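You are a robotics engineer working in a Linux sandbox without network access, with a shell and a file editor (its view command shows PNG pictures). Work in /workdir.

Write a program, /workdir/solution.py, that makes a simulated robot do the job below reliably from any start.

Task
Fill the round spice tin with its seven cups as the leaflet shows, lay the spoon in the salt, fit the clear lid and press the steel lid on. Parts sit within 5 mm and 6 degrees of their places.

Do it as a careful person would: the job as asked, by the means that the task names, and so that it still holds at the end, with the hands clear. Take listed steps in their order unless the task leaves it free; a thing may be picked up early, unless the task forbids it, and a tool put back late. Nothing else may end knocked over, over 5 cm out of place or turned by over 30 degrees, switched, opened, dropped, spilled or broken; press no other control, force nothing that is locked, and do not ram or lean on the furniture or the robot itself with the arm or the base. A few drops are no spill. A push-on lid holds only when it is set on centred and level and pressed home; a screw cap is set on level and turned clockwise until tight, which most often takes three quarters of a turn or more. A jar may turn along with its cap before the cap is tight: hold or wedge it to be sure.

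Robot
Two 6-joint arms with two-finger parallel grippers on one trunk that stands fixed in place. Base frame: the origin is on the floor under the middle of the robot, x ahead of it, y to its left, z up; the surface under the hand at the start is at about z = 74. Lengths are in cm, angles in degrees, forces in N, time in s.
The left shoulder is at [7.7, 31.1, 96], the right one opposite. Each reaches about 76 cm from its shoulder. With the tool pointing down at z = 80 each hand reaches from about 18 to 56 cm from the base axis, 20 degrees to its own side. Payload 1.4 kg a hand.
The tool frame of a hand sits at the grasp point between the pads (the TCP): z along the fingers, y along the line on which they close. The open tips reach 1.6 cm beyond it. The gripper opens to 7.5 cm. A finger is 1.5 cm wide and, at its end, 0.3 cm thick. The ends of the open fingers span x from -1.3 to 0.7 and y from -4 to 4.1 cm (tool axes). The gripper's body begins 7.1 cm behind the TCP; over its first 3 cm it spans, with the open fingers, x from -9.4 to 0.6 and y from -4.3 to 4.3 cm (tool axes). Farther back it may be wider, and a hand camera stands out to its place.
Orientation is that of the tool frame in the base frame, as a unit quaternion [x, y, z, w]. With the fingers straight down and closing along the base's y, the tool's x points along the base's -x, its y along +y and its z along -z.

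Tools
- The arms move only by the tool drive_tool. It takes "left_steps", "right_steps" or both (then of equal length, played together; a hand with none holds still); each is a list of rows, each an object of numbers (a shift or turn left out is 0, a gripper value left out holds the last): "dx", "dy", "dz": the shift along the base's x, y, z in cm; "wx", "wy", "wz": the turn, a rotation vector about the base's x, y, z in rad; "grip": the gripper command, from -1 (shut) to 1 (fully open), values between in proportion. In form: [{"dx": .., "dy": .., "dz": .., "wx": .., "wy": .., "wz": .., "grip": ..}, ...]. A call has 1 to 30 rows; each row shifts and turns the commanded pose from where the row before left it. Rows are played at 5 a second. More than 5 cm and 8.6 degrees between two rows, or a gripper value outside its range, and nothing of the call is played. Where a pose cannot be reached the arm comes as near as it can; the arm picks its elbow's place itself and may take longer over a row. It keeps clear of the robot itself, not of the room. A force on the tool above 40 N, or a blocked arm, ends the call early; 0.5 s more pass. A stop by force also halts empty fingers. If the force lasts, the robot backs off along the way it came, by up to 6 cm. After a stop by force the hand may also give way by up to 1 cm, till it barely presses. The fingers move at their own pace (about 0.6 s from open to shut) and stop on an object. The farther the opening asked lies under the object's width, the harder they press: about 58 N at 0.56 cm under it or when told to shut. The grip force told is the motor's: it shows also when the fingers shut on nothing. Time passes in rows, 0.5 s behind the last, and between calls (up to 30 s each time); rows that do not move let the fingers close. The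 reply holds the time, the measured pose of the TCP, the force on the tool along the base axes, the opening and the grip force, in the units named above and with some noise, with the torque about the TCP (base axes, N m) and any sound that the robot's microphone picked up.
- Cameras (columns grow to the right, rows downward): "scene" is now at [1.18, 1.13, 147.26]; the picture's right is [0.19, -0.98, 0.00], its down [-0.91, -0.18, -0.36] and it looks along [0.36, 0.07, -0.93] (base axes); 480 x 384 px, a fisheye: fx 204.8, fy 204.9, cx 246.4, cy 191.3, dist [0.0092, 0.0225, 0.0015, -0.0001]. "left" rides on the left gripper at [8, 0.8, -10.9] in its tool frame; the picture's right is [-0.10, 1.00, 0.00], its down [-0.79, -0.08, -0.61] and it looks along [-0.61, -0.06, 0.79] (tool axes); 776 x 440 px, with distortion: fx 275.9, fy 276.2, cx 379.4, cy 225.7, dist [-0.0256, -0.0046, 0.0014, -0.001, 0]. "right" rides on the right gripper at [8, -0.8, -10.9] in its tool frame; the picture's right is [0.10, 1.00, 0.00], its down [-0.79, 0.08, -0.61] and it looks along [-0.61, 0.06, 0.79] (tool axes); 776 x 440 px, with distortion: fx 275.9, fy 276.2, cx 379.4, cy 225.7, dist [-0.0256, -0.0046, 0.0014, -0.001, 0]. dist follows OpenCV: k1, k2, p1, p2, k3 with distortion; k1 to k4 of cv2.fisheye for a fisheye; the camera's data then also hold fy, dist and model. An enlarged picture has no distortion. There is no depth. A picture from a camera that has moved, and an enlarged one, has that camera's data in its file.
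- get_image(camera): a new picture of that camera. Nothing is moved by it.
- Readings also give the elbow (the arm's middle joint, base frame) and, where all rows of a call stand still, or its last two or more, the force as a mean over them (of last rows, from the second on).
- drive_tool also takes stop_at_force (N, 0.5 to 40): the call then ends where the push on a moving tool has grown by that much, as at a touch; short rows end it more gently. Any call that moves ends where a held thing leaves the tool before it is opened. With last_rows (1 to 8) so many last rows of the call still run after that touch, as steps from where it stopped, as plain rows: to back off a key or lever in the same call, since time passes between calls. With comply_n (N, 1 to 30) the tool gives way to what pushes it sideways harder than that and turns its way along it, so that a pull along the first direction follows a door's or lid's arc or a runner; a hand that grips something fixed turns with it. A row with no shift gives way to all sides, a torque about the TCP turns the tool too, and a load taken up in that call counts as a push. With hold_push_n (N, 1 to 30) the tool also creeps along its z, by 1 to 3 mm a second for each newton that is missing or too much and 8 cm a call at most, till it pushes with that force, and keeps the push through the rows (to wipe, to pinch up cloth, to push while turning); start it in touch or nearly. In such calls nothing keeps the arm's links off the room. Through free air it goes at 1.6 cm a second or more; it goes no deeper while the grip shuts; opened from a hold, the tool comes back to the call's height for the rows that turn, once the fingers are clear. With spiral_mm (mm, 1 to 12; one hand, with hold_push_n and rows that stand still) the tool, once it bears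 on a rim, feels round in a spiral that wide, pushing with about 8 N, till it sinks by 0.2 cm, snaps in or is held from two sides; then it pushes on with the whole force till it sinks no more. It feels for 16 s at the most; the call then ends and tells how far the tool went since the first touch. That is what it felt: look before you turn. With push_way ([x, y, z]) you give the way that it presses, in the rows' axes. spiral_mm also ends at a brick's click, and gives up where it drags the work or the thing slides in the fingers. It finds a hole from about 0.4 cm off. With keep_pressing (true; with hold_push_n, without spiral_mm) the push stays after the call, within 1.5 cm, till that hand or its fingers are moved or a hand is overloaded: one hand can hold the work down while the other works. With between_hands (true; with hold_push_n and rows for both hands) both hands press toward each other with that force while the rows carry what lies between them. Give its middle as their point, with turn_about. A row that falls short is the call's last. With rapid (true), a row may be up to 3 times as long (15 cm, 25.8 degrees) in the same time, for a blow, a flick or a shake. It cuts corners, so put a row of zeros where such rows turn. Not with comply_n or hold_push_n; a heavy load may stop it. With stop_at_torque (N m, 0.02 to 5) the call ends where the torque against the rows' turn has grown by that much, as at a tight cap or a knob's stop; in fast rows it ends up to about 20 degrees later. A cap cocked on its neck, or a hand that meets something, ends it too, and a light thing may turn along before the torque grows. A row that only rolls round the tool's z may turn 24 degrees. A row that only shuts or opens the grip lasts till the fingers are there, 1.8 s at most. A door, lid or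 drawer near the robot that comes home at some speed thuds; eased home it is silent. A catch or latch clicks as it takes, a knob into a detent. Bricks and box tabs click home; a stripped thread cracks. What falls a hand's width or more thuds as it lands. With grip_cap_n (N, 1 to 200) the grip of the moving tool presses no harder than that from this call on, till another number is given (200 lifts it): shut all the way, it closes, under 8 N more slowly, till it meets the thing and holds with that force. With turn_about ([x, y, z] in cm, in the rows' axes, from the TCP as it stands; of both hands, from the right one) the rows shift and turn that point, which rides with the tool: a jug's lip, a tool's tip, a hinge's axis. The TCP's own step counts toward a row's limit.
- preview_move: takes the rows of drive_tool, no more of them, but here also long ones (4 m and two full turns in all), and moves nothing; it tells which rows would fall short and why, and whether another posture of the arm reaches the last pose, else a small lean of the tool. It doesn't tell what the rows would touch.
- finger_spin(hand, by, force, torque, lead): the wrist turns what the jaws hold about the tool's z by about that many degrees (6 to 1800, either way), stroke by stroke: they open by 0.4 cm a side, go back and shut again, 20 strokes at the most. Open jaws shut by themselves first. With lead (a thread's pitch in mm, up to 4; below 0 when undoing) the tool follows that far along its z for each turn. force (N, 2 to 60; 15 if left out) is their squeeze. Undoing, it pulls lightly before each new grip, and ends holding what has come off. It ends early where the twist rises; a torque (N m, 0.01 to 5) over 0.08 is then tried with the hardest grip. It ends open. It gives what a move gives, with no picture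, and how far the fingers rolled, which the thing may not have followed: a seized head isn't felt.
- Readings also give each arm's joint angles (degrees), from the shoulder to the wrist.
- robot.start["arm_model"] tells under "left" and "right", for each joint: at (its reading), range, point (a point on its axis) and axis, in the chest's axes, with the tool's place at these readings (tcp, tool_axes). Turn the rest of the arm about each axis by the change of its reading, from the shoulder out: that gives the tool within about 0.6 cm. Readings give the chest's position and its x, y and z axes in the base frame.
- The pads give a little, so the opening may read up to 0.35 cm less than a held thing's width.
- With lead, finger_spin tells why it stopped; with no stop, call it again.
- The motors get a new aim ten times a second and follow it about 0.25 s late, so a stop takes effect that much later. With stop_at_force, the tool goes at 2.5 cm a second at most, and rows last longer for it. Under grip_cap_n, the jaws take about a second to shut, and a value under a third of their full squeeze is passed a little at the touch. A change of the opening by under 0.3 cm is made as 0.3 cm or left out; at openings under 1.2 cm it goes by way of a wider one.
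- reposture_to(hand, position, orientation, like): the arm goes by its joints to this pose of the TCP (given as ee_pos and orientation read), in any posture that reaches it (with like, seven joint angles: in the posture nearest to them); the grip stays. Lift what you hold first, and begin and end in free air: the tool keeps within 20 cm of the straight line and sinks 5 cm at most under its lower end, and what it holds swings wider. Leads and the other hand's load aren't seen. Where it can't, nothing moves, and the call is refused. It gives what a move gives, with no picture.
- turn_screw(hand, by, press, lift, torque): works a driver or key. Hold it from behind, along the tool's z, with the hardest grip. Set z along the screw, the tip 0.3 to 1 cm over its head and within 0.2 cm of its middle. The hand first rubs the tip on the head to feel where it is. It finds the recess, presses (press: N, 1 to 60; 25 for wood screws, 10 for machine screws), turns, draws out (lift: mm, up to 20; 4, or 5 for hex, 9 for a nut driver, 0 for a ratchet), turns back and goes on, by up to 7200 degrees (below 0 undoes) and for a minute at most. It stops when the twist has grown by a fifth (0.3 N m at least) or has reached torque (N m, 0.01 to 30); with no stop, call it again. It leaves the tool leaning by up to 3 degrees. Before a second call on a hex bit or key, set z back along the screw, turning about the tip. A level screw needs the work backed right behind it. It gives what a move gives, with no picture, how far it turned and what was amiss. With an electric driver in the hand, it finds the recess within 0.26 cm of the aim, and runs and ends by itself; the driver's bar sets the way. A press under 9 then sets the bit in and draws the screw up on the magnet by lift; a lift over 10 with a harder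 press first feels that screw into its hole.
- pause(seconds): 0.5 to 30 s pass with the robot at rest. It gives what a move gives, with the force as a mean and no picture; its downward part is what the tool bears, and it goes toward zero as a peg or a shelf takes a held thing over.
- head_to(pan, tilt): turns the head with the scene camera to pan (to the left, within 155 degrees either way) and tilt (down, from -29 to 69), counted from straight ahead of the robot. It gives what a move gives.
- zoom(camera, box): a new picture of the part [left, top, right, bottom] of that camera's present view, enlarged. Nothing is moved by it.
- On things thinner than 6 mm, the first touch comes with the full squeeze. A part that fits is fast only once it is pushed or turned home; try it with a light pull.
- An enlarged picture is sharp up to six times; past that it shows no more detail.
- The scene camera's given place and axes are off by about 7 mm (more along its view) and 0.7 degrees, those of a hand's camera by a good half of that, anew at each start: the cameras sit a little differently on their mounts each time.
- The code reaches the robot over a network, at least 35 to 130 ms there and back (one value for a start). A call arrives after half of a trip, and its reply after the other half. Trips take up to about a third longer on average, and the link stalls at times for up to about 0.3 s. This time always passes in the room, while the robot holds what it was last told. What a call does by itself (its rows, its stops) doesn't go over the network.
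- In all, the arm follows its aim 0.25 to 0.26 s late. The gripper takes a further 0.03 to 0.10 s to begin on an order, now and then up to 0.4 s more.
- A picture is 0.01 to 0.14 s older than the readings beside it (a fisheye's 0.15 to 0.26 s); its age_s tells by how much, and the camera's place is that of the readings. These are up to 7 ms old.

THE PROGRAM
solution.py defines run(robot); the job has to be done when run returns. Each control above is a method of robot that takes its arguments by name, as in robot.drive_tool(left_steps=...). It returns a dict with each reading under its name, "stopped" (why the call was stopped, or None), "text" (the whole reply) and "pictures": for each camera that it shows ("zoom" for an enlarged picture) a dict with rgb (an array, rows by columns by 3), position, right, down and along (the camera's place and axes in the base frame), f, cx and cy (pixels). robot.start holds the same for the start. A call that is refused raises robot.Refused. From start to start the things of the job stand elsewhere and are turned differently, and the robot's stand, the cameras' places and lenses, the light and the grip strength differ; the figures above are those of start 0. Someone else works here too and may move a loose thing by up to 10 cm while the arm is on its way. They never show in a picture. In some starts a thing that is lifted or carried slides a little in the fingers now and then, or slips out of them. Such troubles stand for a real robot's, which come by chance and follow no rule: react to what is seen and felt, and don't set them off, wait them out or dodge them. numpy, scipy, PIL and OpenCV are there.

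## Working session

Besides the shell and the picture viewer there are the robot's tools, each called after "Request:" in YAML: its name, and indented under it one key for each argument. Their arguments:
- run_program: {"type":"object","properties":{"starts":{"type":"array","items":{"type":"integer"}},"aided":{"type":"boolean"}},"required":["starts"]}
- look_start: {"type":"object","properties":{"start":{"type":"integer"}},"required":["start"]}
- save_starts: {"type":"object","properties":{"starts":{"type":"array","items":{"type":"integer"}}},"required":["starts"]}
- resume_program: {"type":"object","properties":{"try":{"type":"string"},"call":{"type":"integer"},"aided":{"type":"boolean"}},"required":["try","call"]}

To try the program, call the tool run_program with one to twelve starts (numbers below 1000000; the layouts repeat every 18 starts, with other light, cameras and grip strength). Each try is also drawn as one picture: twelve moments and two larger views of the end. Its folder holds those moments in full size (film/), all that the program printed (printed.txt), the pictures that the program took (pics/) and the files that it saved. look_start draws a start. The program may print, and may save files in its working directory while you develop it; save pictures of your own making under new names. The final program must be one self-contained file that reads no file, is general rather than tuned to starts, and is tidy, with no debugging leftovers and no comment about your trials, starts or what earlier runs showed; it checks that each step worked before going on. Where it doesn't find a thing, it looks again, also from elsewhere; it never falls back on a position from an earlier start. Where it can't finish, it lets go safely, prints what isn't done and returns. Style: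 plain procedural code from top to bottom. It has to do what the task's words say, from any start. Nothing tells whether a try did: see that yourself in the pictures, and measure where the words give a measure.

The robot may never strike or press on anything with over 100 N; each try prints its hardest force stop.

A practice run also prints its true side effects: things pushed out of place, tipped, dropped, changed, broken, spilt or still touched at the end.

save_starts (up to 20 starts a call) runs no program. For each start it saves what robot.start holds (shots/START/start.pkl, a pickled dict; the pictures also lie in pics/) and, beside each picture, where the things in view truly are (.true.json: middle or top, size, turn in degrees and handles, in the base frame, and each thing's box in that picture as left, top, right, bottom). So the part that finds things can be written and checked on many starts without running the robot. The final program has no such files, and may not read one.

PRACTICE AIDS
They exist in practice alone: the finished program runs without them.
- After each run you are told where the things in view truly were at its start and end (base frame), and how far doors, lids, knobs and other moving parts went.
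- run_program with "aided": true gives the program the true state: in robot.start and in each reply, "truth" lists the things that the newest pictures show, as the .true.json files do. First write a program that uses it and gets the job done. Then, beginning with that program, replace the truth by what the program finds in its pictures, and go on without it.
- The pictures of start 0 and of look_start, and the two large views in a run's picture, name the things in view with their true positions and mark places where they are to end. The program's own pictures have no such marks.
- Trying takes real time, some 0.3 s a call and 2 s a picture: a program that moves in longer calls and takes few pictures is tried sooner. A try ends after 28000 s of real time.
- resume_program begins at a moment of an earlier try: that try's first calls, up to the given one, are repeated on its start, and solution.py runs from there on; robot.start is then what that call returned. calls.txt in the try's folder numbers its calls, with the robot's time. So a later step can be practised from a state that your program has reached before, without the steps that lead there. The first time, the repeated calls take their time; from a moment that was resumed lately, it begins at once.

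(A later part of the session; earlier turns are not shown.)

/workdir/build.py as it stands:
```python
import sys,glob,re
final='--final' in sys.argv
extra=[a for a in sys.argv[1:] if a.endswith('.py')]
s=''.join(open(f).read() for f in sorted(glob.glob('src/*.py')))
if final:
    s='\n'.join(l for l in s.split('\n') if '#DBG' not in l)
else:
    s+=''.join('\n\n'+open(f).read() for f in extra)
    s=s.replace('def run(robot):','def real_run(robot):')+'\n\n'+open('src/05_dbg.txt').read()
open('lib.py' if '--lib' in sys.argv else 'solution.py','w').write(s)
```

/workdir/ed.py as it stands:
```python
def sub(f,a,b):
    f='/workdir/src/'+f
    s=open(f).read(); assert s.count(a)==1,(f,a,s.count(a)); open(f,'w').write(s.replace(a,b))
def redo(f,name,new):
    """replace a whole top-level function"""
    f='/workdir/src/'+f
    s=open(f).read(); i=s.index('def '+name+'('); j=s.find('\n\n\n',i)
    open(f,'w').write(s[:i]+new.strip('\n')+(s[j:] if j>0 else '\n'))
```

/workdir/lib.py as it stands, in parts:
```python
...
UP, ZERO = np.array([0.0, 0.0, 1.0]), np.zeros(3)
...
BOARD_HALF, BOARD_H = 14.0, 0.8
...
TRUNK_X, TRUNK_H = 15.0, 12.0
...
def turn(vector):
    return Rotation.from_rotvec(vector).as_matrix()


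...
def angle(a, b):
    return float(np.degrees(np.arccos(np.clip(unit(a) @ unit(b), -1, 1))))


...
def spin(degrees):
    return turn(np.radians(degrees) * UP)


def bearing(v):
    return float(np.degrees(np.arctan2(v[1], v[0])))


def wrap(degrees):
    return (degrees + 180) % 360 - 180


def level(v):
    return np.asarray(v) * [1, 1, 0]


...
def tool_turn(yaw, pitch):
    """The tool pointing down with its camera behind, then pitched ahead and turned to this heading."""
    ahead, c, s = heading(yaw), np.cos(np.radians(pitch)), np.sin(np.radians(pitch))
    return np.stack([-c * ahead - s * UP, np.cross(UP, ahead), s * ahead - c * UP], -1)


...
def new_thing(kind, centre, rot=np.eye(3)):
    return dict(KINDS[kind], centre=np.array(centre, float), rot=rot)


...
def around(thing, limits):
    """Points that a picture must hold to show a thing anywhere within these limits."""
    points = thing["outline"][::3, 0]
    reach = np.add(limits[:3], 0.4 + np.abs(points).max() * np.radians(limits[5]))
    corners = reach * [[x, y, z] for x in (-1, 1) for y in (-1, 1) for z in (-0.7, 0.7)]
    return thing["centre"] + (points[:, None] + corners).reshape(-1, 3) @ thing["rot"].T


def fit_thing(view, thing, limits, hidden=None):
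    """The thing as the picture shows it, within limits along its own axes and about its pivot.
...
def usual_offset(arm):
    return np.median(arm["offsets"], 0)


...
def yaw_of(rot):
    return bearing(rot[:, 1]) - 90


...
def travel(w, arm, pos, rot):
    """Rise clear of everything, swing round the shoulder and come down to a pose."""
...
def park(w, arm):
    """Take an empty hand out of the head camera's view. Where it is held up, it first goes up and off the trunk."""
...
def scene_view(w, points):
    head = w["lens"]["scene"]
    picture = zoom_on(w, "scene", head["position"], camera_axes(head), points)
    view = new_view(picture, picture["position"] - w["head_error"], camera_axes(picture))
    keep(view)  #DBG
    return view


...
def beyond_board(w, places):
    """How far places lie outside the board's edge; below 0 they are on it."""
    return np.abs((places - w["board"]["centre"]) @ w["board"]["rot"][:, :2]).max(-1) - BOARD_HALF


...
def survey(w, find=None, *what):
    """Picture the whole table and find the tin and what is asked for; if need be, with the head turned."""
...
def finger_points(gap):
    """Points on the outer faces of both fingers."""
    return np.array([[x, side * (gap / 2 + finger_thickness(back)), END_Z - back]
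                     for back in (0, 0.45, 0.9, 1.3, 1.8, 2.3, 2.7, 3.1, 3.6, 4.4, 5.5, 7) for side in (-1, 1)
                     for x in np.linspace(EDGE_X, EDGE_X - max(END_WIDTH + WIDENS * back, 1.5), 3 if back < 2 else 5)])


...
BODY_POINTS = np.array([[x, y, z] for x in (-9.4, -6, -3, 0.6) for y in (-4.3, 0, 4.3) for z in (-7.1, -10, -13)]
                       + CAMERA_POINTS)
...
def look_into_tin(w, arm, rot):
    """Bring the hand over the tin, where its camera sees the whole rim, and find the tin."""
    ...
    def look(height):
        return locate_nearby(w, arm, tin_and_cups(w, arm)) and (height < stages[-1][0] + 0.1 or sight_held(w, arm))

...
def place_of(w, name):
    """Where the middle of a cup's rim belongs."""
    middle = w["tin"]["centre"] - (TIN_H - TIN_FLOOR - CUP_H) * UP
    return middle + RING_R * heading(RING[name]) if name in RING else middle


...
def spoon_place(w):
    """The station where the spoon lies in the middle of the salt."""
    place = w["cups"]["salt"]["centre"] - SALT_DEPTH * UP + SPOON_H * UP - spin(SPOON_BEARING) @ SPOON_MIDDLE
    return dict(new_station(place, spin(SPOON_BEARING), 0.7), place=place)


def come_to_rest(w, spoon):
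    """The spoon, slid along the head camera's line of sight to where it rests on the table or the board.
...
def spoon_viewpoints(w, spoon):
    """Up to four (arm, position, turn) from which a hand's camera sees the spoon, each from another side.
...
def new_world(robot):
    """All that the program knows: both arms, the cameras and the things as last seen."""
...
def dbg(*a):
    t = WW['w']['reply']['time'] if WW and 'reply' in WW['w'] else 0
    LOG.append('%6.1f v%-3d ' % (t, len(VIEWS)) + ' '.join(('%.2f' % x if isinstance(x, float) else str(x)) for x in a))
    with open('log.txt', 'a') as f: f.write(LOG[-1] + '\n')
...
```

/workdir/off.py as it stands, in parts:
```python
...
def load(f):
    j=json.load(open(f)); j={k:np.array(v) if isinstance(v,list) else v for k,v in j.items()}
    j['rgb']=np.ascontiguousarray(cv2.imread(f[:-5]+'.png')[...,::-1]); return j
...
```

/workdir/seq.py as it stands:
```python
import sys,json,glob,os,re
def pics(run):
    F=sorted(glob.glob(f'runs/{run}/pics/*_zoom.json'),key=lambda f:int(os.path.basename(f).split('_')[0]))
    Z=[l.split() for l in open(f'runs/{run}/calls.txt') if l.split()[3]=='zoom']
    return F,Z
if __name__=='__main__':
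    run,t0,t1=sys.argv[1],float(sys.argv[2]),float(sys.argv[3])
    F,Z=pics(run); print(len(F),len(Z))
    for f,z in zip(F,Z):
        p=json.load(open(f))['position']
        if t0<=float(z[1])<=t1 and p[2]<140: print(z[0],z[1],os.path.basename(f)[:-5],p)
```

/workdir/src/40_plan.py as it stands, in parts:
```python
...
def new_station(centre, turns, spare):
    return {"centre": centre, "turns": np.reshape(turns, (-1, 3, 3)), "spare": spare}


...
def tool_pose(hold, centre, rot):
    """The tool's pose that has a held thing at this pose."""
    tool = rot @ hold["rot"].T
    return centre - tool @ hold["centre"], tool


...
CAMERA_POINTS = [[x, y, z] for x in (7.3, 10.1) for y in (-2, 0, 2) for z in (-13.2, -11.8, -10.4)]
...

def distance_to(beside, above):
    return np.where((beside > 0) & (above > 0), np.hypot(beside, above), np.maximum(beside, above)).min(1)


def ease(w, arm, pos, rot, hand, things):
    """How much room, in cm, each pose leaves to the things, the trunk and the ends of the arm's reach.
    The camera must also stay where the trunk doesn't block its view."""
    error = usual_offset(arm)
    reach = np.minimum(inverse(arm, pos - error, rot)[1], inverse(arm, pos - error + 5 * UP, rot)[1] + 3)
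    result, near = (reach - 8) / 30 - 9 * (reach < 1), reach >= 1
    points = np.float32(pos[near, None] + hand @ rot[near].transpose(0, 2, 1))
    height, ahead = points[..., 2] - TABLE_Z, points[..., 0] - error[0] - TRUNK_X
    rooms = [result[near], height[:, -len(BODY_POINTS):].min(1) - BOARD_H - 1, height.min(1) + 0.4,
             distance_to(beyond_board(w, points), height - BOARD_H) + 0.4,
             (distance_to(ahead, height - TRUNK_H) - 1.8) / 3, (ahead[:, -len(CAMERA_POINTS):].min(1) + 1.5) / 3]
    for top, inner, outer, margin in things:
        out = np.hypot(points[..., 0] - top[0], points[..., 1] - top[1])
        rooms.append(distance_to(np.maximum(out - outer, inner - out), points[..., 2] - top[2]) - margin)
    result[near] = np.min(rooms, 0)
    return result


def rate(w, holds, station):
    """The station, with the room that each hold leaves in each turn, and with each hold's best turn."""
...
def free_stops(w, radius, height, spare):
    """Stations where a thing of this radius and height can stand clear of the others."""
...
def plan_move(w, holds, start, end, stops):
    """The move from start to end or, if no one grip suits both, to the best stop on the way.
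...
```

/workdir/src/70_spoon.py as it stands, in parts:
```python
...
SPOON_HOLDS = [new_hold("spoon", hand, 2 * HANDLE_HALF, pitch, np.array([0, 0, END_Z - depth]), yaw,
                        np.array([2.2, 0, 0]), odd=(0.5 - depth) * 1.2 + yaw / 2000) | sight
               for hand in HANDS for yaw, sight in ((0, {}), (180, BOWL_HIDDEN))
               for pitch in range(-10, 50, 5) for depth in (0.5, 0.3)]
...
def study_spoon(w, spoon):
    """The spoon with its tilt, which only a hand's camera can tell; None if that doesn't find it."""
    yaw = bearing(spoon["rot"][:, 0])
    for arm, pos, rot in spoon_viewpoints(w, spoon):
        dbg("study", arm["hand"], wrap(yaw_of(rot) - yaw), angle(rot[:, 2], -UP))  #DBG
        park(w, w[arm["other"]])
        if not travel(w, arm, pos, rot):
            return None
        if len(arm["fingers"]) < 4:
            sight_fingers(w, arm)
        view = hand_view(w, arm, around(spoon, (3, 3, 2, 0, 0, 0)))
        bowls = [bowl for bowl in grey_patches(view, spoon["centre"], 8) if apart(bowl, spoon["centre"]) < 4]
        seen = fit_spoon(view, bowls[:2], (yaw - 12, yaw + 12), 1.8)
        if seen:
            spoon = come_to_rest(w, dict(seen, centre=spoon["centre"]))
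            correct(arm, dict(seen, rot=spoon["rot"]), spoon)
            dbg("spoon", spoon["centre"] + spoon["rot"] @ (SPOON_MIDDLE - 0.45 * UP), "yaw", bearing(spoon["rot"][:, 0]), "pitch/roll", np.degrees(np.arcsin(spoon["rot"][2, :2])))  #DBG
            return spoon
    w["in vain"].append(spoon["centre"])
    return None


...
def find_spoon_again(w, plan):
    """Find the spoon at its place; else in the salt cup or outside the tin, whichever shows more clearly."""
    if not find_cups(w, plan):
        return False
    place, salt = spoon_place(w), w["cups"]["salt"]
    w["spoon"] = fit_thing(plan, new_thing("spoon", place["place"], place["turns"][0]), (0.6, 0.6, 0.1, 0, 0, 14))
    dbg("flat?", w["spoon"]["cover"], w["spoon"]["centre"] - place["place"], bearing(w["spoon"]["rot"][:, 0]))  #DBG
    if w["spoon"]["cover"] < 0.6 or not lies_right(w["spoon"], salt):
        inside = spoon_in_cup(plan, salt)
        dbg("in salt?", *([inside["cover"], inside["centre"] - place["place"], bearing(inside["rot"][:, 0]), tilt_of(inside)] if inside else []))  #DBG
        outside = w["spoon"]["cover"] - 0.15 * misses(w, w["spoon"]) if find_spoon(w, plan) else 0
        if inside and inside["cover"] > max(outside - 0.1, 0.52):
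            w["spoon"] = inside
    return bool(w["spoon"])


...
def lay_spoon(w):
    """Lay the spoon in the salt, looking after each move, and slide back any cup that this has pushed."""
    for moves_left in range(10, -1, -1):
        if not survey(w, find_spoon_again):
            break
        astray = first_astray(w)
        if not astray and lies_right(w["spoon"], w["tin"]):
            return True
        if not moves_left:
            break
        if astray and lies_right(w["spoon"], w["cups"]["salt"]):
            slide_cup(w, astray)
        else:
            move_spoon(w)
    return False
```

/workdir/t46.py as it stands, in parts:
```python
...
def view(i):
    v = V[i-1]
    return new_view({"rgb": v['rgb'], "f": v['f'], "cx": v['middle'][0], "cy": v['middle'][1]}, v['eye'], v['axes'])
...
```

```bash
cd /workdir; d=$(ls -d runs/075*); grep -v "creep\|reach \|cups \|SURVEY\|standing" $d/log.txt | cut -c1-200 | head -120
```

```text
 665.1 v0   gap 7.50 7.42 0.00 [-0.2, -1.3, -0.4]
 668.1 v0   gap 7.50 7.49 0.00 [-1.2, 1.7, -0.4]
 668.1 v2   flat? 0.28 [-0.76  0.1  -0.02] -108.16
 668.1 v2   in salt? 0.35130632 [2.01 0.64 1.75] -113.14 21.52
 668.1 v2   study right -20.00 35.00
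 713.7 v3   fingers right [0.34 0.01 0.34] [0.43]
 713.7 v4      fix [ 1.24 -0.5  -0.18] [0. 0. 0.] cover 0.90
 713.7 v4   spoon [22.31 -7.58 74.46] yaw 161.63 pitch/roll [ 2.96 -2.68]
 713.7 v4   ==== little spice spoon right pitch -20 yaw -90 w 4.4 [ 0.3  -1.15  1.1 ] room 0.26 [23.41 -7.97 74.85] 162 -> [40.36 -2.33 75.7 ] -135 STOP
 742.9 v5   fingers right [0.35 0.   0.33] [0.45]
 742.9 v6      fix [0.45 0.41 0.24] [ 0.58 -1.52  0.54] cover 0.90
 745.5 v6   gap 6.20 6.19 0.00 [0.3, -0.3, -1.8]
 745.5 v6   go 0 [-0.11 -0.2   0.  ] 0.23
 749.2 v7      fix [0.01 0.19 0.01] [-0.13  0.32  0.27] cover 0.86
 749.2 v7   stage 3.50 0.14 est [23.52 -7.89 78.35]
 749.2 v7   go 0 [-0.12 -0.08  0.  ] 0.14
 751.7 v8      fix [ 0.03  0.07 -0.03] [ 0.73  0.   -0.1 ] cover 0.81
 751.7 v8   stage 1.60 0.15 est [23.38 -8.1  76.33]
 755.8 v8   FELT -0.20 [-0.06 -0.26  1.  ] [-1.0, -0.9, 5.2]
 761.9 v8   go 3 [-0.01 -0.04 -0.03] 0.04
 767.0 v8   gap 0 4.36 14.10 [-0.2, 0.3, 1.2]
 773.6 v9      held [-0.03 -0.05 -0.  ] [-2.64 -0.14  0.23] cover 0.75 4.36
 782.1 v9   ground [ 0.19  0.08 -0.27] time: 782.1|left_ee_pos: [14.09, 52.02, 96.98]|left_orientation: [-0.571, 0.821, 0.0, 0.001]|left_ft_force: [-0.4, -0.6, -0.2]|left_mean force: [-0.29, -0.32, 0.
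 783.9 v9   gap 6.00 5.94 0.10 [-2.2, -2.5, 3.9]
 806.0 v9   gap 7.50 7.45 0.00 [0.2, -0.3, 0.8]
 806.0 v10  flat? 0.24 [-0.77  0.28 -0.07] -107.71
 806.0 v10  in salt? 0.42965063 [1.86 0.86 1.79] -103.02 22.66
 806.0 v10  study right -180.00 30.00
 829.2 v11  fingers right [0.34 0.   0.35] [0.48]
 829.2 v12     fix [ 0.05 -0.39 -0.32] [0. 0. 0.] cover 0.83
 829.2 v12  spoon [40.27 -2.87 75.2 ] yaw -134.84 pitch/roll [0. 0.]
 829.2 v12  ==== little spice spoon right pitch -5 yaw -180 w 0.8 [-2.19  0.    0.91] room 0.46 [41.08 -2.06 75.65] -135 -> [ 38.62 -23.1   77.35] -90 TIN
 835.2 v13  fingers right [0.34 0.   0.35] [0.5]
 835.2 v14     fix [0.44 0.25 0.3 ] [-2.5   1.47  1.06] cover 0.85
 840.6 v14  gap 2.60 2.56 0.10 [-1.7, -2.3, -0.9]
 841.6 v14  go 1 [-0.12 -0.14 -0.18] 0.20
 845.3 v15     fix [-0.22  0.07 -0.11] [-0.62 -0.94 -0.25] cover 0.81
 845.3 v15  stage 3.50 0.38 est [40.74 -2.11 78.82]
 846.5 v15  go 1 [-0.07 -0.12 -0.04] 0.13
 848.5 v16     fix [ 0.01 -0.07  0.02] [-0.56 -0.19  0.16] cover 0.79
 848.5 v16  stage 1.60 0.20 est [41.1  -2.25 77.13]
 849.8 v16  go 1 [ 0.06 -0.07  0.12] 0.10
 849.8 v17     fix [-0.02  0.01 -0.07] [0.2  0.11 0.12] cover 0.78
 849.8 v17  stage 1.60 0.10 est [41.   -2.05 77.07]
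 853.8 v17  FELT -0.08 [-0.39 -0.46  1.  ] [0.5, 0.4, 4.0]
 861.0 v17  go 4 [-0.02  0.03 -0.06] 0.04
 865.9 v17  gap 0 0.68 41.60 [-0.1, 0.2, 0.6]
 872.6 v18     held [-0.19  0.01  0.06] [-0.   -2.58 -0.  ] cover 0.68 0.68
 876.4 v19     fix [-0.45  0.08  0.28] [-2.65  0.38  0.12] cover 0.79
 876.4 v20     held [ 0.06 -0.01 -0.2 ] [-0.    5.91 -0.  ] cover 0.71 0.68
 876.4 v20  room now 0.34 short 0.15 -90.00
 878.0 v20  go 1 [ 0.15 -0.1   0.14] 0.19
 882.9 v21     fix [-0.02  0.12  0.02] [-0.13  0.    0.13] cover 0.73
 882.9 v22     held [-0.11 -0.    0.09] [ 0.   -2.05 -0.  ] cover 0.71 0.68
 882.9 v22  stage 4.80 0.22 est [ 38.52 -22.86  81.77]
 884.4 v22  go 1 [-0.02 -0.03  0.03] 0.04
 884.4 v23     fix [-0.04  0.   -0.04] [0.21 0.09 0.01] cover 0.73
 884.4 v24     held [ 0.1   0.01 -0.07] [-0.    0.93  0.  ] cover 0.74 0.68
 884.4 v24  stage 4.80 0.17 est [ 38.64 -22.9   82.12]
 884.4 v24  go 0 [-0.02  0.17  0.  ] 0.17
 887.4 v25     fix [ 0.05 -0.05  0.01] [-0.08 -0.08 -0.15] cover 0.73
 887.4 v25  stage 2.40 0.20 est [ 38.62 -22.95  79.67]
 889.8 v25  go 2 [ 0.07 -0.04  0.03] 0.08
 889.8 v26     fix [-0.01  0.09 -0.02] [0.16 0.08 0.14] cover 0.73
 889.8 v26  stage 2.40 0.01 est [ 38.61 -22.76  79.73]
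 895.2 v27     fix [0.01 0.03 0.03] [-0.04  0.08  0.02] cover 0.69
 895.2 v27  stage 0.15 0.16 est [ 38.65 -23.24  77.35]
 898.7 v27  go 3 [0.07 0.01 0.01] 0.07
 898.7 v28     fix [ 0.01 -0.04 -0.04] [ 0.15 -0.21 -0.01] cover 0.69
 898.7 v28  stage 0.15 0.17 est [ 38.61 -23.27  77.47]
 901.1 v28  go 2 [-0.01 -0.04  0.09] 0.06
 901.1 v29     fix [-0.01  0.    0.03] [-0.26  0.22 -0.03] cover 0.71
 901.1 v29  stage 0.15 0.11 est [ 38.67 -23.2   77.41]
 901.1 v29  down [ 0.04 -0.1  -0.08] est [ 38.67 -23.2   77.41]
 903.4 v29  gap 1.50 1.51 0.00 [1.1, 0.0, -1.2]
 920.8 v29  gap 7.50 7.49 0.10 [-0.2, -1.7, 0.3]
 920.8 v30  flat? 0.76 [ 0.01 -0.14 -0.01] -89.69
 920.8 v31  ==== clear inner lid right pitch 0 yaw 0 w 2.0 [0.  0.  2.2] room 0.60 [ 37.2  -68.15  74.66] 45 -> [ 38.56 -24.24  78.7 ] 10 TIN
 932.9 v32     fix [-0.36  1.62 -0.74] [0.8  1.8  0.02] cover 0.92
 936.3 v32  gap 5.00 5.00 0.10 [1.3, -1.0, -0.5]
 937.3 v32  go 1 [-0.01 -0.03 -0.13] 0.06
 939.7 v33     fix [ 0.1  0.2 -0.1] [ 0.31 -0.04  0.  ] cover 0.88
 939.7 v33  stage 3.50 0.20 est [ 37.37 -68.05  77.95]
 939.7 v33  go 0 [-0.17 -0.09  0.  ] 0.19
 942.2 v34     fix [ 0.1   0.11 -0.  ] [0.07 0.12 0.  ] cover 0.86
 942.2 v34  stage 1.60 0.18 est [ 37.21 -68.04  75.92]
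 947.6 v34  go 4 [ 0.09  0.04 -0.03] 0.10
 947.6 v35     fix [ 0.02  0.   -0.  ] [-0.06 -0.02 -0.  ] cover 0.86
 947.6 v35  stage 1.60 0.12 est [ 37.16 -68.27  76.28]
 953.6 v35  gap 0 2.05 43.80 [0.3, -0.8, 0.8]
 960.2 v36     held [-0.2  -0.01 -0.16] [-0.46 -0.3  -0.  ] cover 0.90 2.05
 966.1 v37     fix [-0.41 -0.1   0.06] [-2.16  1.08  0.07] cover 0.78
 966.1 v38     held [-0.01 -0.   -0.03] [0.31 0.28 0.  ] cover 0.88 2.05
 966.1 v38  room now 0.60 short 0.15 10.00
 966.1 v38  go 0 [0.2  0.03 0.  ] 0.28
 968.1 v39     fix [-0.11  0.09 -0.04] [-0.34  0.04  0.07] cover 0.77
 968.1 v40     held [ 0.01 -0.    0.01] [ 0.02 -0.12 -0.  ] cover 0.95 2.05
 968.1 v40  stage 6.50 0.15 est [ 38.63 -24.12  85.26]
 968.1 v40  go 0 [-0.07 -0.13  0.  ] 0.15
 972.5 v41     fix [ 0.09 -0.03  0.02] [ 0.25 -0.32 -0.03] cover 0.69
 972.5 v41  stage 3.30 0.19 est [ 38.5  -24.41  81.97]
 973.9 v41  go 1 [-0.04 -0.03  0.11] 0.07
 973.9 v42     fix [-0.04 -0.12 -0.  ] [ 0.2   0.08 -0.18] cover 0.69
 973.9 v42  stage 3.30 0.19 est [ 38.57 -24.41  81.88]
 975.5 v42  go 1 [-0.03 -0.05  0.03] 0.06
 975.5 v43     fix [ 0.    0.04 -0.02] [-0.25  0.14  0.06] cover 0.70
 975.5 v43  stage 3.30 0.09 est [ 38.63 -24.2   81.97]
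 983.2 v44     fix [0.   0.1  0.04] [0.05 0.37 0.03] cover 0.67
 983.2 v44  stage 0.15 0.10 est [ 38.61 -24.29  78.76]
 983.2 v44  down [ 0.07 -0.05 -0.09] est [ 38.61 -24.29  78.76]
 985.4 v44  gap 4.00 3.96 0.10 [0.4, 0.6, -0.7]
1001.5 v44  gap 7.50 7.45 0.00 [-0.1, -1.6, -0.2]
1001.5 v45  SEATED? 0.88 [ 0.05 -0.03  0.03]
1001.5 v45  ON TIN 0.88 [ 0.05 -0.03  0.03] 0.00 True
1001.5 v46  ==== spice tin lid right pitch 0 yaw 0 w 2.0 [0.   0.   2.25] room 0.60 [ 42.83 -45.95  75.59] -25 -> [ 38.63 -24.3   81.25] 10 TIN
1009.6 v47     fix [-0.43  0.52 -0.26] [0.03 1.75 0.02] cover 0.86
1012.8 v47  gap 5.00 4.97 0.10 [-1.3, 0.7, 0.3]
1013.8 v47  go 1 [-0.11 -0.01 -0.07] 0.11
1017.4 v48     fix [ 0.04  0.19 -0.03] [0.11 0.23 0.  ] cover 0.89
1017.4 v48  stage 3.50 0.18 est [ 42.82 -45.77  79.03]
```

```bash
cd /workdir; cat > g5.py <<'E'
import pickle,numpy as np,collections
from lib import *
S=pickle.load(open('/tmp/S.pkl','rb'))
B=[s for s in S if s[6]!='free' and 'body' in s[6]]
P=np.array([[s[5],s[1],s[2]] for s in B]); R=np.array([tool_turn(s[3],s[4]) for s in B])
H=np.r_[finger_points(7.5),BODY_POINTS]
p=P[:,None]+H@R.transpose(0,2,1)
a,b=p[...,0]-15,p[...,2]-86
D=np.where((a>0)&(b>0),np.hypot(a,b),np.maximum(a,b))
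rad=np.hypot(p[...,0]-6,abs(p[...,1])-30).min(1)
G=collections.defaultdict(list)
for i in range(len(B)):
    if rad[i]<7: continue
    k=D[i].argmin(); h=H[k]
    part='cam' if h[0]>7 else ('body%+.0f,%+.0f'%(h[0],h[2]) if h[2]<-7 else 'fing z%+.0f %s'%(2*round(h[2]/2),'edge' if h[0]>0.6 else 'back'))
    where='front<80' if p[i,k,2]<80 else 'front<83' if p[i,k,2]<83 else 'front' if b[i,k]<0 else 'top' if a[i,k]<0 else 'corner'
    G[part,where].append(D[i,k])
for k in sorted(G):
    v=np.array(G[k])
    if len(v)>=4: print(k,len(v),np.percentile(v,[10,50,90]).round(1))
E
python3 g5.py
```

```text
('body-9,-10', 'corner') 8 [1.6 1.7 2.4]
('body-9,-10', 'front') 4 [0.6 1.5 2.1]
('body-9,-7', 'corner') 8 [1.4 2.3 2.5]
('body-9,-7', 'front') 9 [1.9 2.4 2.6]
('cam', 'corner') 11 [0.3 0.7 1.1]
('cam', 'front') 135 [-0.8 -0.1  0.6]
('cam', 'front<80') 36 [-2.7 -0.5  0.5]
('cam', 'front<83') 52 [-2.5 -0.2  0.6]
('cam', 'top') 31 [0.1 0.4 0.9]
('fing z+0 back', 'corner') 21 [0.7 0.8 1.1]
('fing z+0 back', 'front') 4 [0.9 0.9 1. ]
('fing z+0 edge', 'corner') 45 [0.6 0.9 1.2]
('fing z+0 edge', 'front') 4 [0.8 1.  1.2]
('fing z+2 back', 'corner') 14 [0.6 0.8 1.2]
('fing z+2 back', 'front') 8 [0.7 1.2 1.2]
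('fing z+2 edge', 'corner') 14 [0.6 0.8 1.2]
('fing z+2 edge', 'front') 11 [0.7 0.8 1.1]
('fing z+2 edge', 'front<80') 18 [0.4 0.8 1. ]
('fing z+2 edge', 'front<83') 5 [1.1 1.3 1.3]
('fing z-2 back', 'corner') 29 [0.6 0.8 1. ]
('fing z-2 back', 'front') 8 [0.2 0.8 1. ]
('fing z-2 edge', 'corner') 65 [0.6 0.8 1. ]
('fing z-2 edge', 'front') 11 [0.3 0.6 0.8]
('fing z-4 back', 'corner') 14 [0.7 1.  1.3]
('fing z-4 back', 'front') 7 [0.7 0.8 1.1]
('fing z-4 edge', 'corner') 24 [0.5 0.8 1. ]
('fing z-4 edge', 'front') 17 [0.5 0.8 1.1]
('fing z-6 back', 'corner') 31 [0.6 1.  1.6]
('fing z-6 back', 'front') 51 [0.6 1.3 2.2]
('fing z-6 back', 'front<83') 27 [1.  1.7 2.3]
('fing z-6 edge', 'corner') 20 [0.5 0.7 1. ]
('fing z-6 edge', 'front') 66 [0.5 0.8 1.1]
('fing z-6 edge', 'front<80') 9 [0.7 0.9 1.1]
('fing z-6 edge', 'front<83') 48 [0.5 0.8 1.1]
```

```bash
cd /workdir; python3 - <<'E'
from ed import *
sub('40_plan.py','''def distance_to(beside, above):
    return np.where((beside > 0) & (above > 0), np.hypot(beside, above), np.maximum(beside, above)).min(1)
''','''def distance_to(beside, above, margin):
    return (np.where((beside > 0) & (above > 0), np.hypot(beside, above), np.maximum(beside, above)) - margin).min(1)
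''')
sub('40_plan.py','''    The camera must also stay where the trunk doesn't block its view."""''','''    The robot keeps the gripper's long side farthest off the trunk, and the camera must see past the trunk."""''')
sub('40_plan.py','''             distance_to(beyond_board(w, points), height - BOARD_H) + 0.4,
             (distance_to(ahead, height - TRUNK_H) - 1.8) / 3, (ahead[:, -len(CAMERA_POINTS):].min(1) + 1.5) / 3]
''','''             distance_to(beyond_board(w, points), height - BOARD_H, -0.4),
             distance_to(ahead, height - TRUNK_H, 1.5 - np.minimum(hand[:, 0], 0) / 6) / 3,
             (ahead[:, -len(CAMERA_POINTS):].min(1) + 1.5) / 3]
''')
sub('40_plan.py','''points[..., 2] - top[2]) - margin)''','''points[..., 2] - top[2], margin))''')
E
grep -n "distance_to" src/*.py; python3 build.py --lib; cat > t63.py <<'E'
import lib, oldlib, pickle, sys, copy, numpy as np
from multiprocessing import Pool
ROT={4:(-11,-6),10:(-15,0),15:(-10,6),2:(6,-56),6:(-8,54),9:(9,-27),13:(9,-5)}
def guard(L,w,h,st,spare):
    pos,rot=L.tool_pose(h,st['centre'],st['rot']); H=np.r_[L.finger_points(h['width']+spare),L.BODY_POINTS]
    p=pos-L.usual_offset(w[h['hand']])+H@rot.T
    return lib.distance_to((p[:,0]-15)[None],(p[:,2]-86)[None],0.8-np.clip(H[:,0],-10,5)/6)[0]
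def plan(L,s,w,off):
    w=copy.deepcopy(w); w['failed']=[]; t=w['T']['little spice spoon']; p,r=ROT.get(s%18,(0,0))
    for h in L.HANDS: w[h]['offsets']=[L.level(w['tin']['centre']-w['T']['round spice tin']['centre'])+[off,0,0]]
    w['cups']={n:L.new_thing('cup',L.place_of(w,n)) for n in L.CUPS}
    sp=dict(L.new_thing('spoon',w['spoon']['centre']),rot=L.spin(t['yaw'])@L.turn([0,-np.radians(p),0])@L.turn([np.radians(r),0,0])); w['spoon']=None
    sp=L.come_to_rest(w,sp); o=[' '.join('%s%d/%d'%(a['hand'][0],round(L.wrap(L.yaw_of(r)-t['yaw'])),round(L.angle(r[:,2],-L.UP))) for a,p,r in L.spoon_viewpoints(w,sp))]
    for k in range(3):
        stops=L.free_stops(w,L.HANDLE_END,L.SPOON_H,1.6)[::3]; start=L.new_station(sp['centre'],sp['rot'],1.8)
        m=L.plan_move(w,L.SPOON_HOLDS+L.END_HOLDS+L.BOWL_HOLDS,start,L.spoon_place(w),stops); h=m['hold']
        o.append('%s%s y%d p%d r%.2f g%.1f'%(h['hand'][0],'E' if h['width']>3 else 'B' if h['width']>2 else '',round(L.wrap(L.yaw_of(h['rot'].T))),round(np.degrees(np.arcsin(-h['rot'][0,2]))),L.rate(w,[h],start)['room'][0],guard(L,w,h,m['start'],1.8)))
        w['failed'].append((h,sp['centre']))
    return ' | '.join(o)
def job(a):
    s,w,off=a
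    return '%d %+.1f\n  old %s\n  new %s'%(s%18,off,plan(oldlib,s,w,off),plan(lib,s,w,off))
W=[(s,w,off) for s,w in pickle.load(open('/tmp/worlds.pkl','rb')) if s%18 in (10,12) for off in (-1,0,1,2)]
print('\n'.join(Pool(2).map(job,W)))
E
time python3 t63.py
```

```text
src/40_plan.py:58:def distance_to(beside, above, margin):
src/40_plan.py:71:             distance_to(beyond_board(w, points), height - BOARD_H, -0.4),
src/40_plan.py:72:             distance_to(ahead, height - TRUNK_H, 1.5 - np.minimum(hand[:, 0], 0) / 6) / 3,
src/40_plan.py:76:        rooms.append(distance_to(np.maximum(out - outer, inner - out), points[..., 2] - top[2], margin))
10 -1.0
  old r0/40 l100/40 l60/40 | rB y-180 p-30 r0.46 g3.3 | lB y-180 p-30 r0.46 g3.3 | lB y150 p-30 r0.39 g2.3
  new l100/40 r-80/15 | lB y-180 p-30 r0.46 g3.3 | lB y150 p-30 r0.49 g2.3 | rB y-180 p-30 r0.46 g3.3
10 +0.0
  old l100/40 | rB y-180 p-30 r0.17 g2.9 | lB y-180 p-30 r0.17 g2.9 | lB y-150 p-30 r0.16 g3.2
  new  | lB y150 p-30 r0.17 g1.3 | lB y-180 p-30 r0.17 g2.9 | lB y-150 p-30 r0.16 g3.2
10 +1.0
  old  | lB y-180 p-40 r0.10 g2.4 | lB y-150 p-30 r0.01 g2.6 | rB y-180 p-40 r0.10 g2.4
  new  | lB y-180 p-40 r0.10 g2.4 | lB y-150 p-30 r0.01 g2.6 | lB y150 p-40 r0.04 g0.9
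10 +2.0
  old  | lB y-150 p-40 r0.07 g2.3 | lB y-180 p-40 r0.10 g1.4 | rB y-150 p-40 r0.07 g2.3
  new  | lB y-150 p-40 r0.07 g2.3 | lB y-180 p-40 r0.10 g1.4 | rB y-150 p-40 r0.07 g2.3
12 -1.0
  old r-20/35 l40/30 r-60/30 l100/30 | rE y-90 p-20 r0.26 g1.9 | rE y-90 p-5 r0.09 g1.4 | rE y-90 p-35 r0.16 g2.3
  new l40/35 r-20/35 l100/30 r-60/40 | rE y-90 p-20 r0.36 g1.9 | rE y-90 p-5 r0.19 g1.4 | rE y-90 p-35 r0.16 g2.3
12 +0.0
  old l40/35 r-20/40 l100/30 r-60/35 | rE y-90 p-30 r0.04 g1.2 | rE y-90 p-15 r-0.13 g0.7 | rB y150 p-10 r-0.15 g2.1
  new l40/40 r-20/40 l100/40 r-80/20 | rE y-90 p-20 r0.03 g0.9 | rE y-90 p-35 r0.17 g1.4 | rE y-90 p-5 r-0.14 g0.4
12 +1.0
  old l40/40 | rB y150 p-10 r-0.15 g1.9 | lB y150 p-10 r-0.15 g1.9 | rE y-90 p-35 r-0.24 g0.4
  new  | rB y150 p-10 r-0.15 g1.9 | rE y-90 p-35 r-0.14 g0.4 | lB y150 p-10 r-0.15 g1.9
12 +2.0
  old  | rB y150 p-10 r-0.15 g1.5 | lB y150 p-10 r-0.15 g1.5 | lB y-180 p-10 r-0.34 g1.4
  new  | rB y150 p-10 r-0.15 g1.5 | lB y150 p-10 r-0.15 g1.5 | lB y-180 p-10 r-0.34 g1.4
real	2m34.688s
user	5m3.565s
sys	0m0.108s
```

```bash
cd /workdir; python3 - <<'E'
from ed import *
redo('70_spoon.py','spoon_viewpoints','''def spoon_viewpoints(w, spoon):
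    """Up to four (arm, position, turn) from which a hand's camera sees the spoon, each from another side.
    Those that are close and look along the handle come first."""
    looks, offs = [hold for hold in SPOON_HOLDS[::2] if 14 < angle(hold["rot"][2], -UP) < 41], np.arange(-80, 81, 20)
    turns, chosen = [spin(bearing(spoon["rot"][:, 0]) + off) for off in offs], []
    for height in (5.5, 8, 11):
        station = new_station(spoon["centre"] + height * UP, turns, 6)
        rooms = rate(w, looks, station)["rooms"]
        scores = np.minimum(rooms, 0.3) - np.abs(offs) / 150 - [[abs(look["rot"][0, 2] + 0.5) / 2] for look in looks]
        for k, j in zip(*np.unravel_index(np.argsort(-scores, axis=None), scores.shape)):
            pos, rot = tool_pose(looks[k], station["centre"], turns[j])
            if rooms[k, j] > 0 and all(angle(rot[:, 1], other[:, 1]) > 35 for _, _, other in chosen):
                chosen.append((w[looks[k]["hand"]], pos, rot))
    return chosen[:4]
''')
E
python3 build.py --lib; sed -e 's/for k in range(3):/for k in range(0):/' -e "s/'%s%d\/%d'%(a\['hand'\]\[0\],/'%.0f%s%d\/%d'%(p[2],a['hand'][0],/" t63.py > t64.py; python3 t64.py
cat > x13.py <<'E'
def run(robot):
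    w = new_world(robot)
    survey(w, find_cups)
    for hand, yaw in (("left", -60), ("right", 40)):
        arm = w[hand]
        park(w, w[arm["other"]])
        for k in range(2):
            look_into_tin(w, arm, tool_turn(yaw + 20 * k, 10))
        dbg("OFFSET", hand, usual_offset(arm))
    print(lay_spoon(w))
E
python3 build.py x13.py
```

```text
10 -1.0
  old 82r0/40 82l100/40 82l60/40
  new 82l100/40 82r-80/15 84r0/40 84r-40/40
10 +0.0
  old 82l100/40
  new 84l100/40 85r-80/15 88r20/15
10 +1.0
  old 
  new 88r-80/30 88l100/30
10 +2.0
  old 
  new 
12 -1.0
  old 81r-20/35 81l40/30 81r-60/30 81l100/30
  new 81l40/35 81r-20/35 81l100/30 81r-60/40
12 +0.0
  old 81l40/35 81r-20/40 81l100/30 81r-60/35
  new 81l40/40 81r-20/40 81l100/40 81r-80/20
12 +1.0
  old 81l40/40
  new 84l40/40 84l100/30 84r-80/20 87r0/15
12 +2.0
  old 
  new 87l20/15 87l100/30 87r-80/30
```

Request:
resume_program:
  try: "074_start90138"
  call: 529

```text
start 90138: the program ran to its end; ended at 1065 s after 214 calls; force stops 0; side effects: none; picture: runs/076_start90138/film.png
truly, at the start (base frame, cm): round spice tin middle [38.0, -24.8, 77.4], turned -89.0 degrees; salt cup middle [35.0, -2.5, 76.8], turned -90.0 degrees; turmeric cup middle [27.9, 5.0, 76.8], turned 104.0 degrees; chilli cup middle [44.0, 15.5, 76.8], turned -90.0 degrees; fennel cup middle [44.0, -2.5, 76.8], turned -90.0 degrees; mustard cup middle [27.4, 16.0, 76.8], turned -94.0 degrees; coriander cup middle [35.9, 22.4, 76.4], turned -13.0 degrees; cumin cup middle [48.7, 7.0, 76.8], turned -34.0 degrees; little spice spoon middle [21.7, -8.1, 74.5], turned 162.0 degrees; clear inner lid middle [36.4, -68.9, 75.5], turned -113.0 degrees; spice tin lid middle [42.0, -46.5, 76.1],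 turned 90.0 degrees; grey drying mat middle [37.2, -55.0, 74.2], turned -90.0 degrees; square beech board middle [35.0, 6.5, 74.4], turned -90.0 degrees; spice tin leaflet middle [69.3, -25.3, 87.3], turned -83.0 degrees
truly, at the end (base frame, cm): round spice tin middle [38.0, -24.8, 77.4], turned -89.0 degrees; salt cup middle [38.0, -24.8, 76.3], turned -126.0 degrees; turmeric cup middle [43.7, -24.8, 76.3], turned 19.0 degrees; chilli cup middle [40.8, -19.8, 76.3], turned -93.0 degrees; fennel cup middle [35.2, -19.8, 76.3], turned -135.0 degrees; mustard cup middle [32.1, -24.8, 76.3], turned -159.0 degrees; coriander cup middle [35.0, -29.6, 76.3], turned -45.0 degrees; cumin cup middle [40.9, -29.8, 76.3], turned -148.0 degrees; little spice spoon middle [38.1, -24.8, 76.9], turned -90.0 degrees; clear inner lid middle [36.4, -68.9, 75.5], turned -113.0 degrees; spice tin lid middle [42.0, -46.5, 76.1], turned 90.0 degrees; grey drying mat middle [37.2, -55.0, 74.2], turned -90.0 degrees
A move was cut short: the arm would meet the robot itself
True
```

```bash
cd /workdir; d=$(ls -d runs/076*); grep "OFFSET\|====\|STOPPED\|study\|spoon\|HELD\|NOT SEEN\|FELT" $d/log.txt | cut -c1-220 | head -60
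```

```text
 687.6 v3   OFFSET left [ 0.57  1.86 -0.65]
 709.3 v5   OFFSET right [ 0.35  0.26 -0.22]
 717.9 v6   study left 40.00 40.00
 747.1 v8   spoon [22.29 -7.67 74.45] yaw 164.19 pitch/roll [ 2.33 -0.99]
 747.1 v8   ==== little spice spoon right pitch -15 yaw -90 w 4.4 [ 0.3  -1.15  1.1 ] room 0.14 [23.41 -8.   74.85] 164 -> [40.34 -2.34 75.7 ] -135 STOP
 796.6 v10  STOPPED the arm would meet the robot itself [-0.4, 0.0, 1.5] [20.85 -7.1  81.64] , approached as far as the arm can: row 1 (row 1: the arm would meet the robot's body; short by 0.4 cm and 0.0 degrees)
 814.5 v11  study left 40.00 40.00
 843.4 v13  spoon [22.31 -7.6  74.43] yaw 164.56 pitch/roll [ 1.72 -0.66]
 843.4 v13  ==== little spice spoon right pitch -30 yaw -90 w 4.4 [-0.1  -1.15  1.1 ] room 0.23 [23.43 -7.92 74.85] 165 -> [40.34 -2.34 75.7 ] -135 STOP
 903.9 v17  FELT -0.01 [-0.01 -0.1   1.  ] [-1.7, -1.8, 4.3]
 953.8 v19  study right -180.00 30.00
 978.1 v21  spoon [40.31 -2.88 75.2 ] yaw -134.25 pitch/roll [0. 0.]
 978.1 v21  ==== little spice spoon right pitch -5 yaw -180 w 0.8 [-2.19  0.    0.91] room 0.45 [41.12 -2.06 75.65] -134 -> [ 38.61 -23.09  77.35] -90 TIN
1000.1 v25  FELT -0.15 [-0.4  -0.47  1.  ] [-0.1, 0.4, 4.8]
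```

```bash
cd /workdir; cat > t65.py <<'E'
import glob,re,os
n=0
for f in sorted(glob.glob('runs/0[3-7]*/log.txt')):
    L=open(f).read().split('\n'); now=None; t0=None
    if not any('END' in l for l in L[-3:]): continue
    if sum('====' in l for l in L)>8: n+=1
    for i,l in enumerate(L):
        if '====' in l: now=l
        if re.search(r' gap 0 ',l): t0=float(l.split()[0])
        if 'left the tool' in l and now and 'cup' in now:
            nxt=next((x for x in L[i:] if '====' in x),'')
            m=re.search(r'\] \[([^\]]*)\]',l)
            a=re.search(r'==== (\w+) cup.*room \S+ \[([^\]]*)\].*-> \[([^\]]*)\] \S+ (\w+)',now); b=re.search(r'==== (\w+) .*room \S+ \[([^\]]*)\]',nxt)
            print(f[5:-8],'dt %.0f'%(float(l.split()[0])-t0),re.search(r'row \d+',l).group(0),a.groups(),'at',m and m.group(1),'next',b and b.groups())
print(n)
E
python3 t65.py | sed 's/  */ /g'; awk '$2>700 && $2<790' runs/074_start90141/calls.txt | tr '\n' ';'; python3 seq.py 074_start90141 690 790
```

```text
030_start57 dt 10 row 4 ('cumin', '57.99 24.2 78. ', '46.02 -7.22 78.6 ', 'TIN') at None next ('cumin', '58.31 23.03 78. ')
034_start76 dt 10 row 8 ('chilli', '56.62 28.4 78.4 ', '46.18 -2.44 78.6 ', 'TIN') at None next ('chilli', '56.9 25.4 78. ')
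034_start80 dt 15 row 28 ('coriander', '45.07 30.13 78.8 ', ' 25.96 -14.14 78. ', 'STOP') at None next ('coriander', ' 28.61 -18.74 78. ')
034_start82 dt 6 row 3 ('coriander', '31.32 5.75 78.8 ', ' 33.67 -19.73 78.6 ', 'TIN') at None next ('coriander', '31.92 5.47 78.8 ')
034_start89 dt 5 row 3 ('salt', '45.4 5.7 78.8', ' 48.77 -16.42 78.6 ', 'TIN') at None next ('salt', '45.45 5.42 78.8 ')
038_start90017 dt 7 row 3 ('cumin', ' 32.98 -19.75 78. ', ' 51.63 -21.34 78.6 ', 'TIN') at None next ('cumin', ' 35.15 -20.87 78. ')
038_start90017 dt 3 row 2 ('coriander', ' 33.01 -19.55 78. ', ' 45.87 -21.34 78.6 ', 'TIN') at None next ('coriander', ' 33.06 -19.66 78. ')
040_start90023 dt 6 row 2 ('chilli', '65.24 26.97 78.4 ', '36.26 -6.39 78. ', 'STOP') at None next ('chilli', '65.91 26.8 78.4 ')
040_start90026 dt 9 row 4 ('fennel', '49.84 13.96 78.8 ', '40.22 -4.12 78.6 ', 'TIN') at None next ('fennel', '49.82 13.92 78.8 ')
040_start90026 dt 7 row 3 ('mustard', '38.22 24.28 78.8 ', '37.31 -9.07 79.4 ', 'TIN') at None next ('mustard', '37.31 24.98 78.8 ')
045_start90023 dt 6 row 3 ('mustard', '39.17 29.36 78.8 ', ' 36.23 -14.42 78. ', 'STOP') at None next ('mustard', '39.14 29.45 78.8 ')
046_start90039 dt 10 row 4 ('fennel', '50.03 16.69 78.8 ', '41.59 2.13 78.6 ', 'TIN') at None next ('fennel', '50.2 17.14 78.8 ')
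047_start90055 dt 10 row 4 ('fennel', '37.3 -7.69 78. ', '46.32 -8.06 78.6 ', 'TIN') at None next ('fennel', '37.51 -8.2 78. ')
047_start90055 dt 9 row 3 ('mustard', '58.79 27.95 78.8 ', '37.6 -6.69 78. ', 'STOP') at None next ('mustard', '58.58 34.67 78. ')
060_start90069 dt 11 row 4 ('chilli', '59.49 30.88 78.8 ', '37.29 -1.1 78. ', 'STOP') at None next ('chilli', '59.75 29.25 78.8 ')
060_start90069 dt 11 row 5 ('coriander', '51.05 34.66 78.8 ', '37.27 -9.1 78. ', 'STOP') at None next ('coriander', '78.56 36.89 78. ')
060_start90071 dt 6 row 3 ('cumin', '54.39 14.83 78.8 ', '49.84 5.37 78.8 ', 'STOP') at None next ('cumin', '54.34 14.76 78.8 ')
060_start90075 dt 6 row 3 ('cumin', '59.76 23.48 78. ', '47.75 -7.85 78.6 ', 'TIN') at None next ('cumin', '60.01 24.1 78. ')
060_start90076 dt 12 row 1 ('coriander', '38.56 22.48 78.8 ', '26.67 -8.2 78. ', 'STOP') at None next ('coriander', '25.72 -8.01 78. ')
060_start90079 dt 3 row 2 ('coriander', ' 36.58 -25.6 78. ', ' 47.49 -27.96 78.6 ', 'TIN') at None next ('coriander', ' 36.65 -25.52 78. ')
061_start90085 dt 7 row 2 ('fennel', '67.17 14.69 78.4 ', '37.49 -6.3 78. ', 'STOP') at None next ('fennel', '67.52 14.65 78. ')
061_start90085 dt 5 row 3 ('chilli', '58.75 21.46 78.8 ', '50.28 7.33 78.8 ', 'STOP') at None next ('chilli', '58.81 21.41 78.8 ')
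065_start90089 dt 8 row 3 ('mustard', '37.09 27.8 78.8 ', ' 30.09 -16.84 78. ', 'STOP') at 39.04 28.17 84.96 next ('mustard', '37.84 30.54 78.4 ')
065_start90090 dt 10 row 5 ('turmeric', '37.66 15.16 78.8 ', ' 49.18 -12.98 78.6 ', 'TIN') at 38.76 10.96 87.29 next ('turmeric', '38.17 14.14 78.8 ')
065_start90094 dt 4 row 2 ('salt', '24.23 21.3 78.4 ', '43.34 -7.51 78.6 ', 'TIN') at 25.37 22.64 81.57 next ('salt', '23.71 22.38 78.4 ')
068_start90099 dt 8 row 4 ('cumin', ' 31.65 -10.35 78. ', ' 51.14 -12.82 78.6 ', 'TIN') at 33.92 -9.12 87.63 next ('cumin', ' 31.25 -10.28 78. ')
068_start90099 dt 5 row 3 ('coriander', ' 31.26 -10.23 78. ', ' 45.47 -12.83 78.6 ', 'TIN') at 31.35 -9.83 81.03 next ('coriander', ' 31.38 -10.49 78. ')
068_start90099 dt 4 row 3 ('mustard', '31.59 -6.47 78. ', '42.55 -7.87 78.6 ', 'TIN') at 31.47 -5.74 81.51 next ('mustard', '31.67 -7.08 78. ')
068_start90101 dt 6 row 3 ('chilli', '62.25 25.27 78. ', '46.44 -2.57 78.6 ', 'TIN') at 60.03 25.39 81.84 next ('chilli', '59.71 25.03 78. ')
068_start90107 dt 10 row 6 ('coriander', '47.28 15. 78.8 ', ' 32.32 -20.83 78. ', 'STOP') at 45.07 3.74 88.07 next ('coriander', '47.36 8.51 78.8 ')
070_start90117 dt 9 row 5 ('cumin', '33.11 -9.63 78. ', ' 52.33 -11.68 78.6 ', 'TIN') at 35.1 -9.09 87.72 next ('cumin', '29.18 -4.62 78. ')
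104
560 701.2 s drive_tool;561 702.4 s drive_tool;562 703.6 s drive_tool;563 704.9 s drive_tool;564 711.5 s drive_tool;565 715.1 s drive_tool;566 716.7 s drive_tool;567 716.8 s zoom;568 716.8 s zoom;569 716.9 s zoom;570 717.0 s zoom;571 717.1 s zoom;572 717.2 s zoom;573 717.3 s zoom;574 717.4 s zoom;575 727.6 s drive_tool;576 729.8 s drive_tool;577 729.8 s zoom;578 731.6 s drive_tool;579 732.8 s drive_tool;580 734.0 s drive_tool;581 735.2 s drive_tool;582 735.2 s zoom;583 736.4 s drive_tool;584 737.4 s drive_tool;585 737.5 s zoom;586 738.6 s drive_tool;587 739.6 s drive_tool;588 740.6 s drive_tool;589 743.8 s drive_tool;590 745.0 s drive_tool;591 746.3 s drive_tool;592 747.3 s drive_tool;593 749.0 s drive_tool;594 750.4 s drive_tool;595 751.7 s drive_tool;596 751.8 s zoom;597 754.3 s drive_tool;598 756.1 s drive_tool;599 762.7 s drive_tool;600 764.7 s drive_tool;601 766.5 s drive_tool;602 766.5 s zoom;603 766.6 s zoom;604 766.7 s zoom;605 766.8 s zoom;606 766.9 s zoom;607 767.0 s zoom;608 767.0 s zoom;609 767.1 s zoom;610 777.6 s drive_tool;611 780.0 s drive_tool;612 780.1 s zoom;613 786.9 s drive_tool;614 789.2 s drive_tool;248 248
577 729.8 624_zoom [26.8, -16.22, 91.49]
582 735.2 630_zoom [26.33, -16.58, 87.36]
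585 737.5 633_zoom [26.55, -16.59, 85.66]
596 751.8 644_zoom [26.86, -16.51, 88.51]
612 780.1 661_zoom [26.86, -12.06, 95.82]
```

```bash
cd /workdir; grep -n "scene_view" -B3 -A6 src/80_lids.py | grep -v DBG; python3 - <<'E'
from ed import *
sub('70_spoon.py','''        if not travel(w, arm, pos, rot):
            return None
        if len(arm["fingers"]) < 4:''','''        if not travel(w, arm, pos, rot):
            park(w, arm)
            continue
        if len(arm["fingers"]) < 4:''')
sub('70_spoon.py','for moves_left in range(10, -1, -1):','for moves_left in range(15, -1, -1):')
sub('70_spoon.py','''    w["spoon"] = fit_thing(plan, new_thing("spoon", place["place"], place["turns"][0]), (0.6, 0.6, 0.1, 0, 0, 14))
''','''    old = fit_thing(plan, new_thing("spoon", place["place"], place["turns"][0]), (0.6, 0.6, 0.1, 0, 0, 14))  #DBG
    dbg("flat3x", old["cover"], old["centre"] - place["place"], bearing(old["rot"][:, 0]))  #DBG
    close = scene_view(w, around(w["tin"], (2, 2, 2, 0, 0, 0)))
    w["spoon"] = fit_thing(close, new_thing("spoon", place["place"], place["turns"][0]), (0.6, 0.6, 0.1, 0, 0, 14))
''')
E
awk '$2>1140 && $2<1150' runs/074_start90145/calls.txt | tr '\n' ';'
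cat > x14.py <<'E'
def run(robot):
    w = new_world(robot)
    for k in range(4):
        w["head"] = None
        survey(w, find_spoon_again)
E
python3 build.py x14.py
```

```text
22-    """Tie the hand's pose to the head camera's picture of the held lid, which hides the tin from the
23-    hand's camera; from high up, also see that the tin is still there. Tells whether all was seen."""
24-    lid, (reach, tilt) = held_thing(arm), (2, 9) if high else (0.5, 3)
25:    view = scene_view(w, np.r_[around(lid, (reach + 0.5,) * 3 + (0, 0, 0)), around(w["tin"], (1, 1, 1, 0, 0, 0))])
26-    seen = fit_at_any_depth(view, lid, reach, tilt, 0.55)
27-    tin = fit_thing(view, w["tin"], (1, 1, 0, 0, 0, 0))
29-    if not (holding(arm) and seen) or high and (tin["cover"] < 0.25 or apart(tin["centre"], w["tin"]["centre"]) > 0.3):
30-        return False
31-    correct(arm, dict(lid, rot=swing(UP, lid["rot"][:, 2])), dict(seen, rot=swing(UP, seen["rot"][:, 2])))
--
82-    for hand in HANDS:
83-        park(w, w[hand])
84-    home = new_thing(kind, lid_place(w, kind)["place"])
85:    view = scene_view(w, around(home, (4, 4, 3, 0, 0, 0)))
86-    lid = (fit_in_tin(w, view, home, 0.4, 0.2) if lies_inside(w, home)
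87-           else fit_thing(view, home, (0.6, 0.6, 0.3, 2, 2, 0)))
88-    seated = lid["cover"] > 0.7
90-    if not seated:
91-        lid = fit_at_any_depth(view, dict(home, centre=home["centre"] + UP), 2.5, 12, 0.5)
889 1143.2 s drive_tool;890 1144.6 s drive_tool;891 1146.5 s drive_tool;892 1146.6 s zoom;893 1146.7 s zoom;894 1146.7 s zoom;895 1146.8 s zoom;896 1146.8 s zoom;897 1146.9 s zoom;898 1147.0 s zoom;899 1147.1 s zoom;
```

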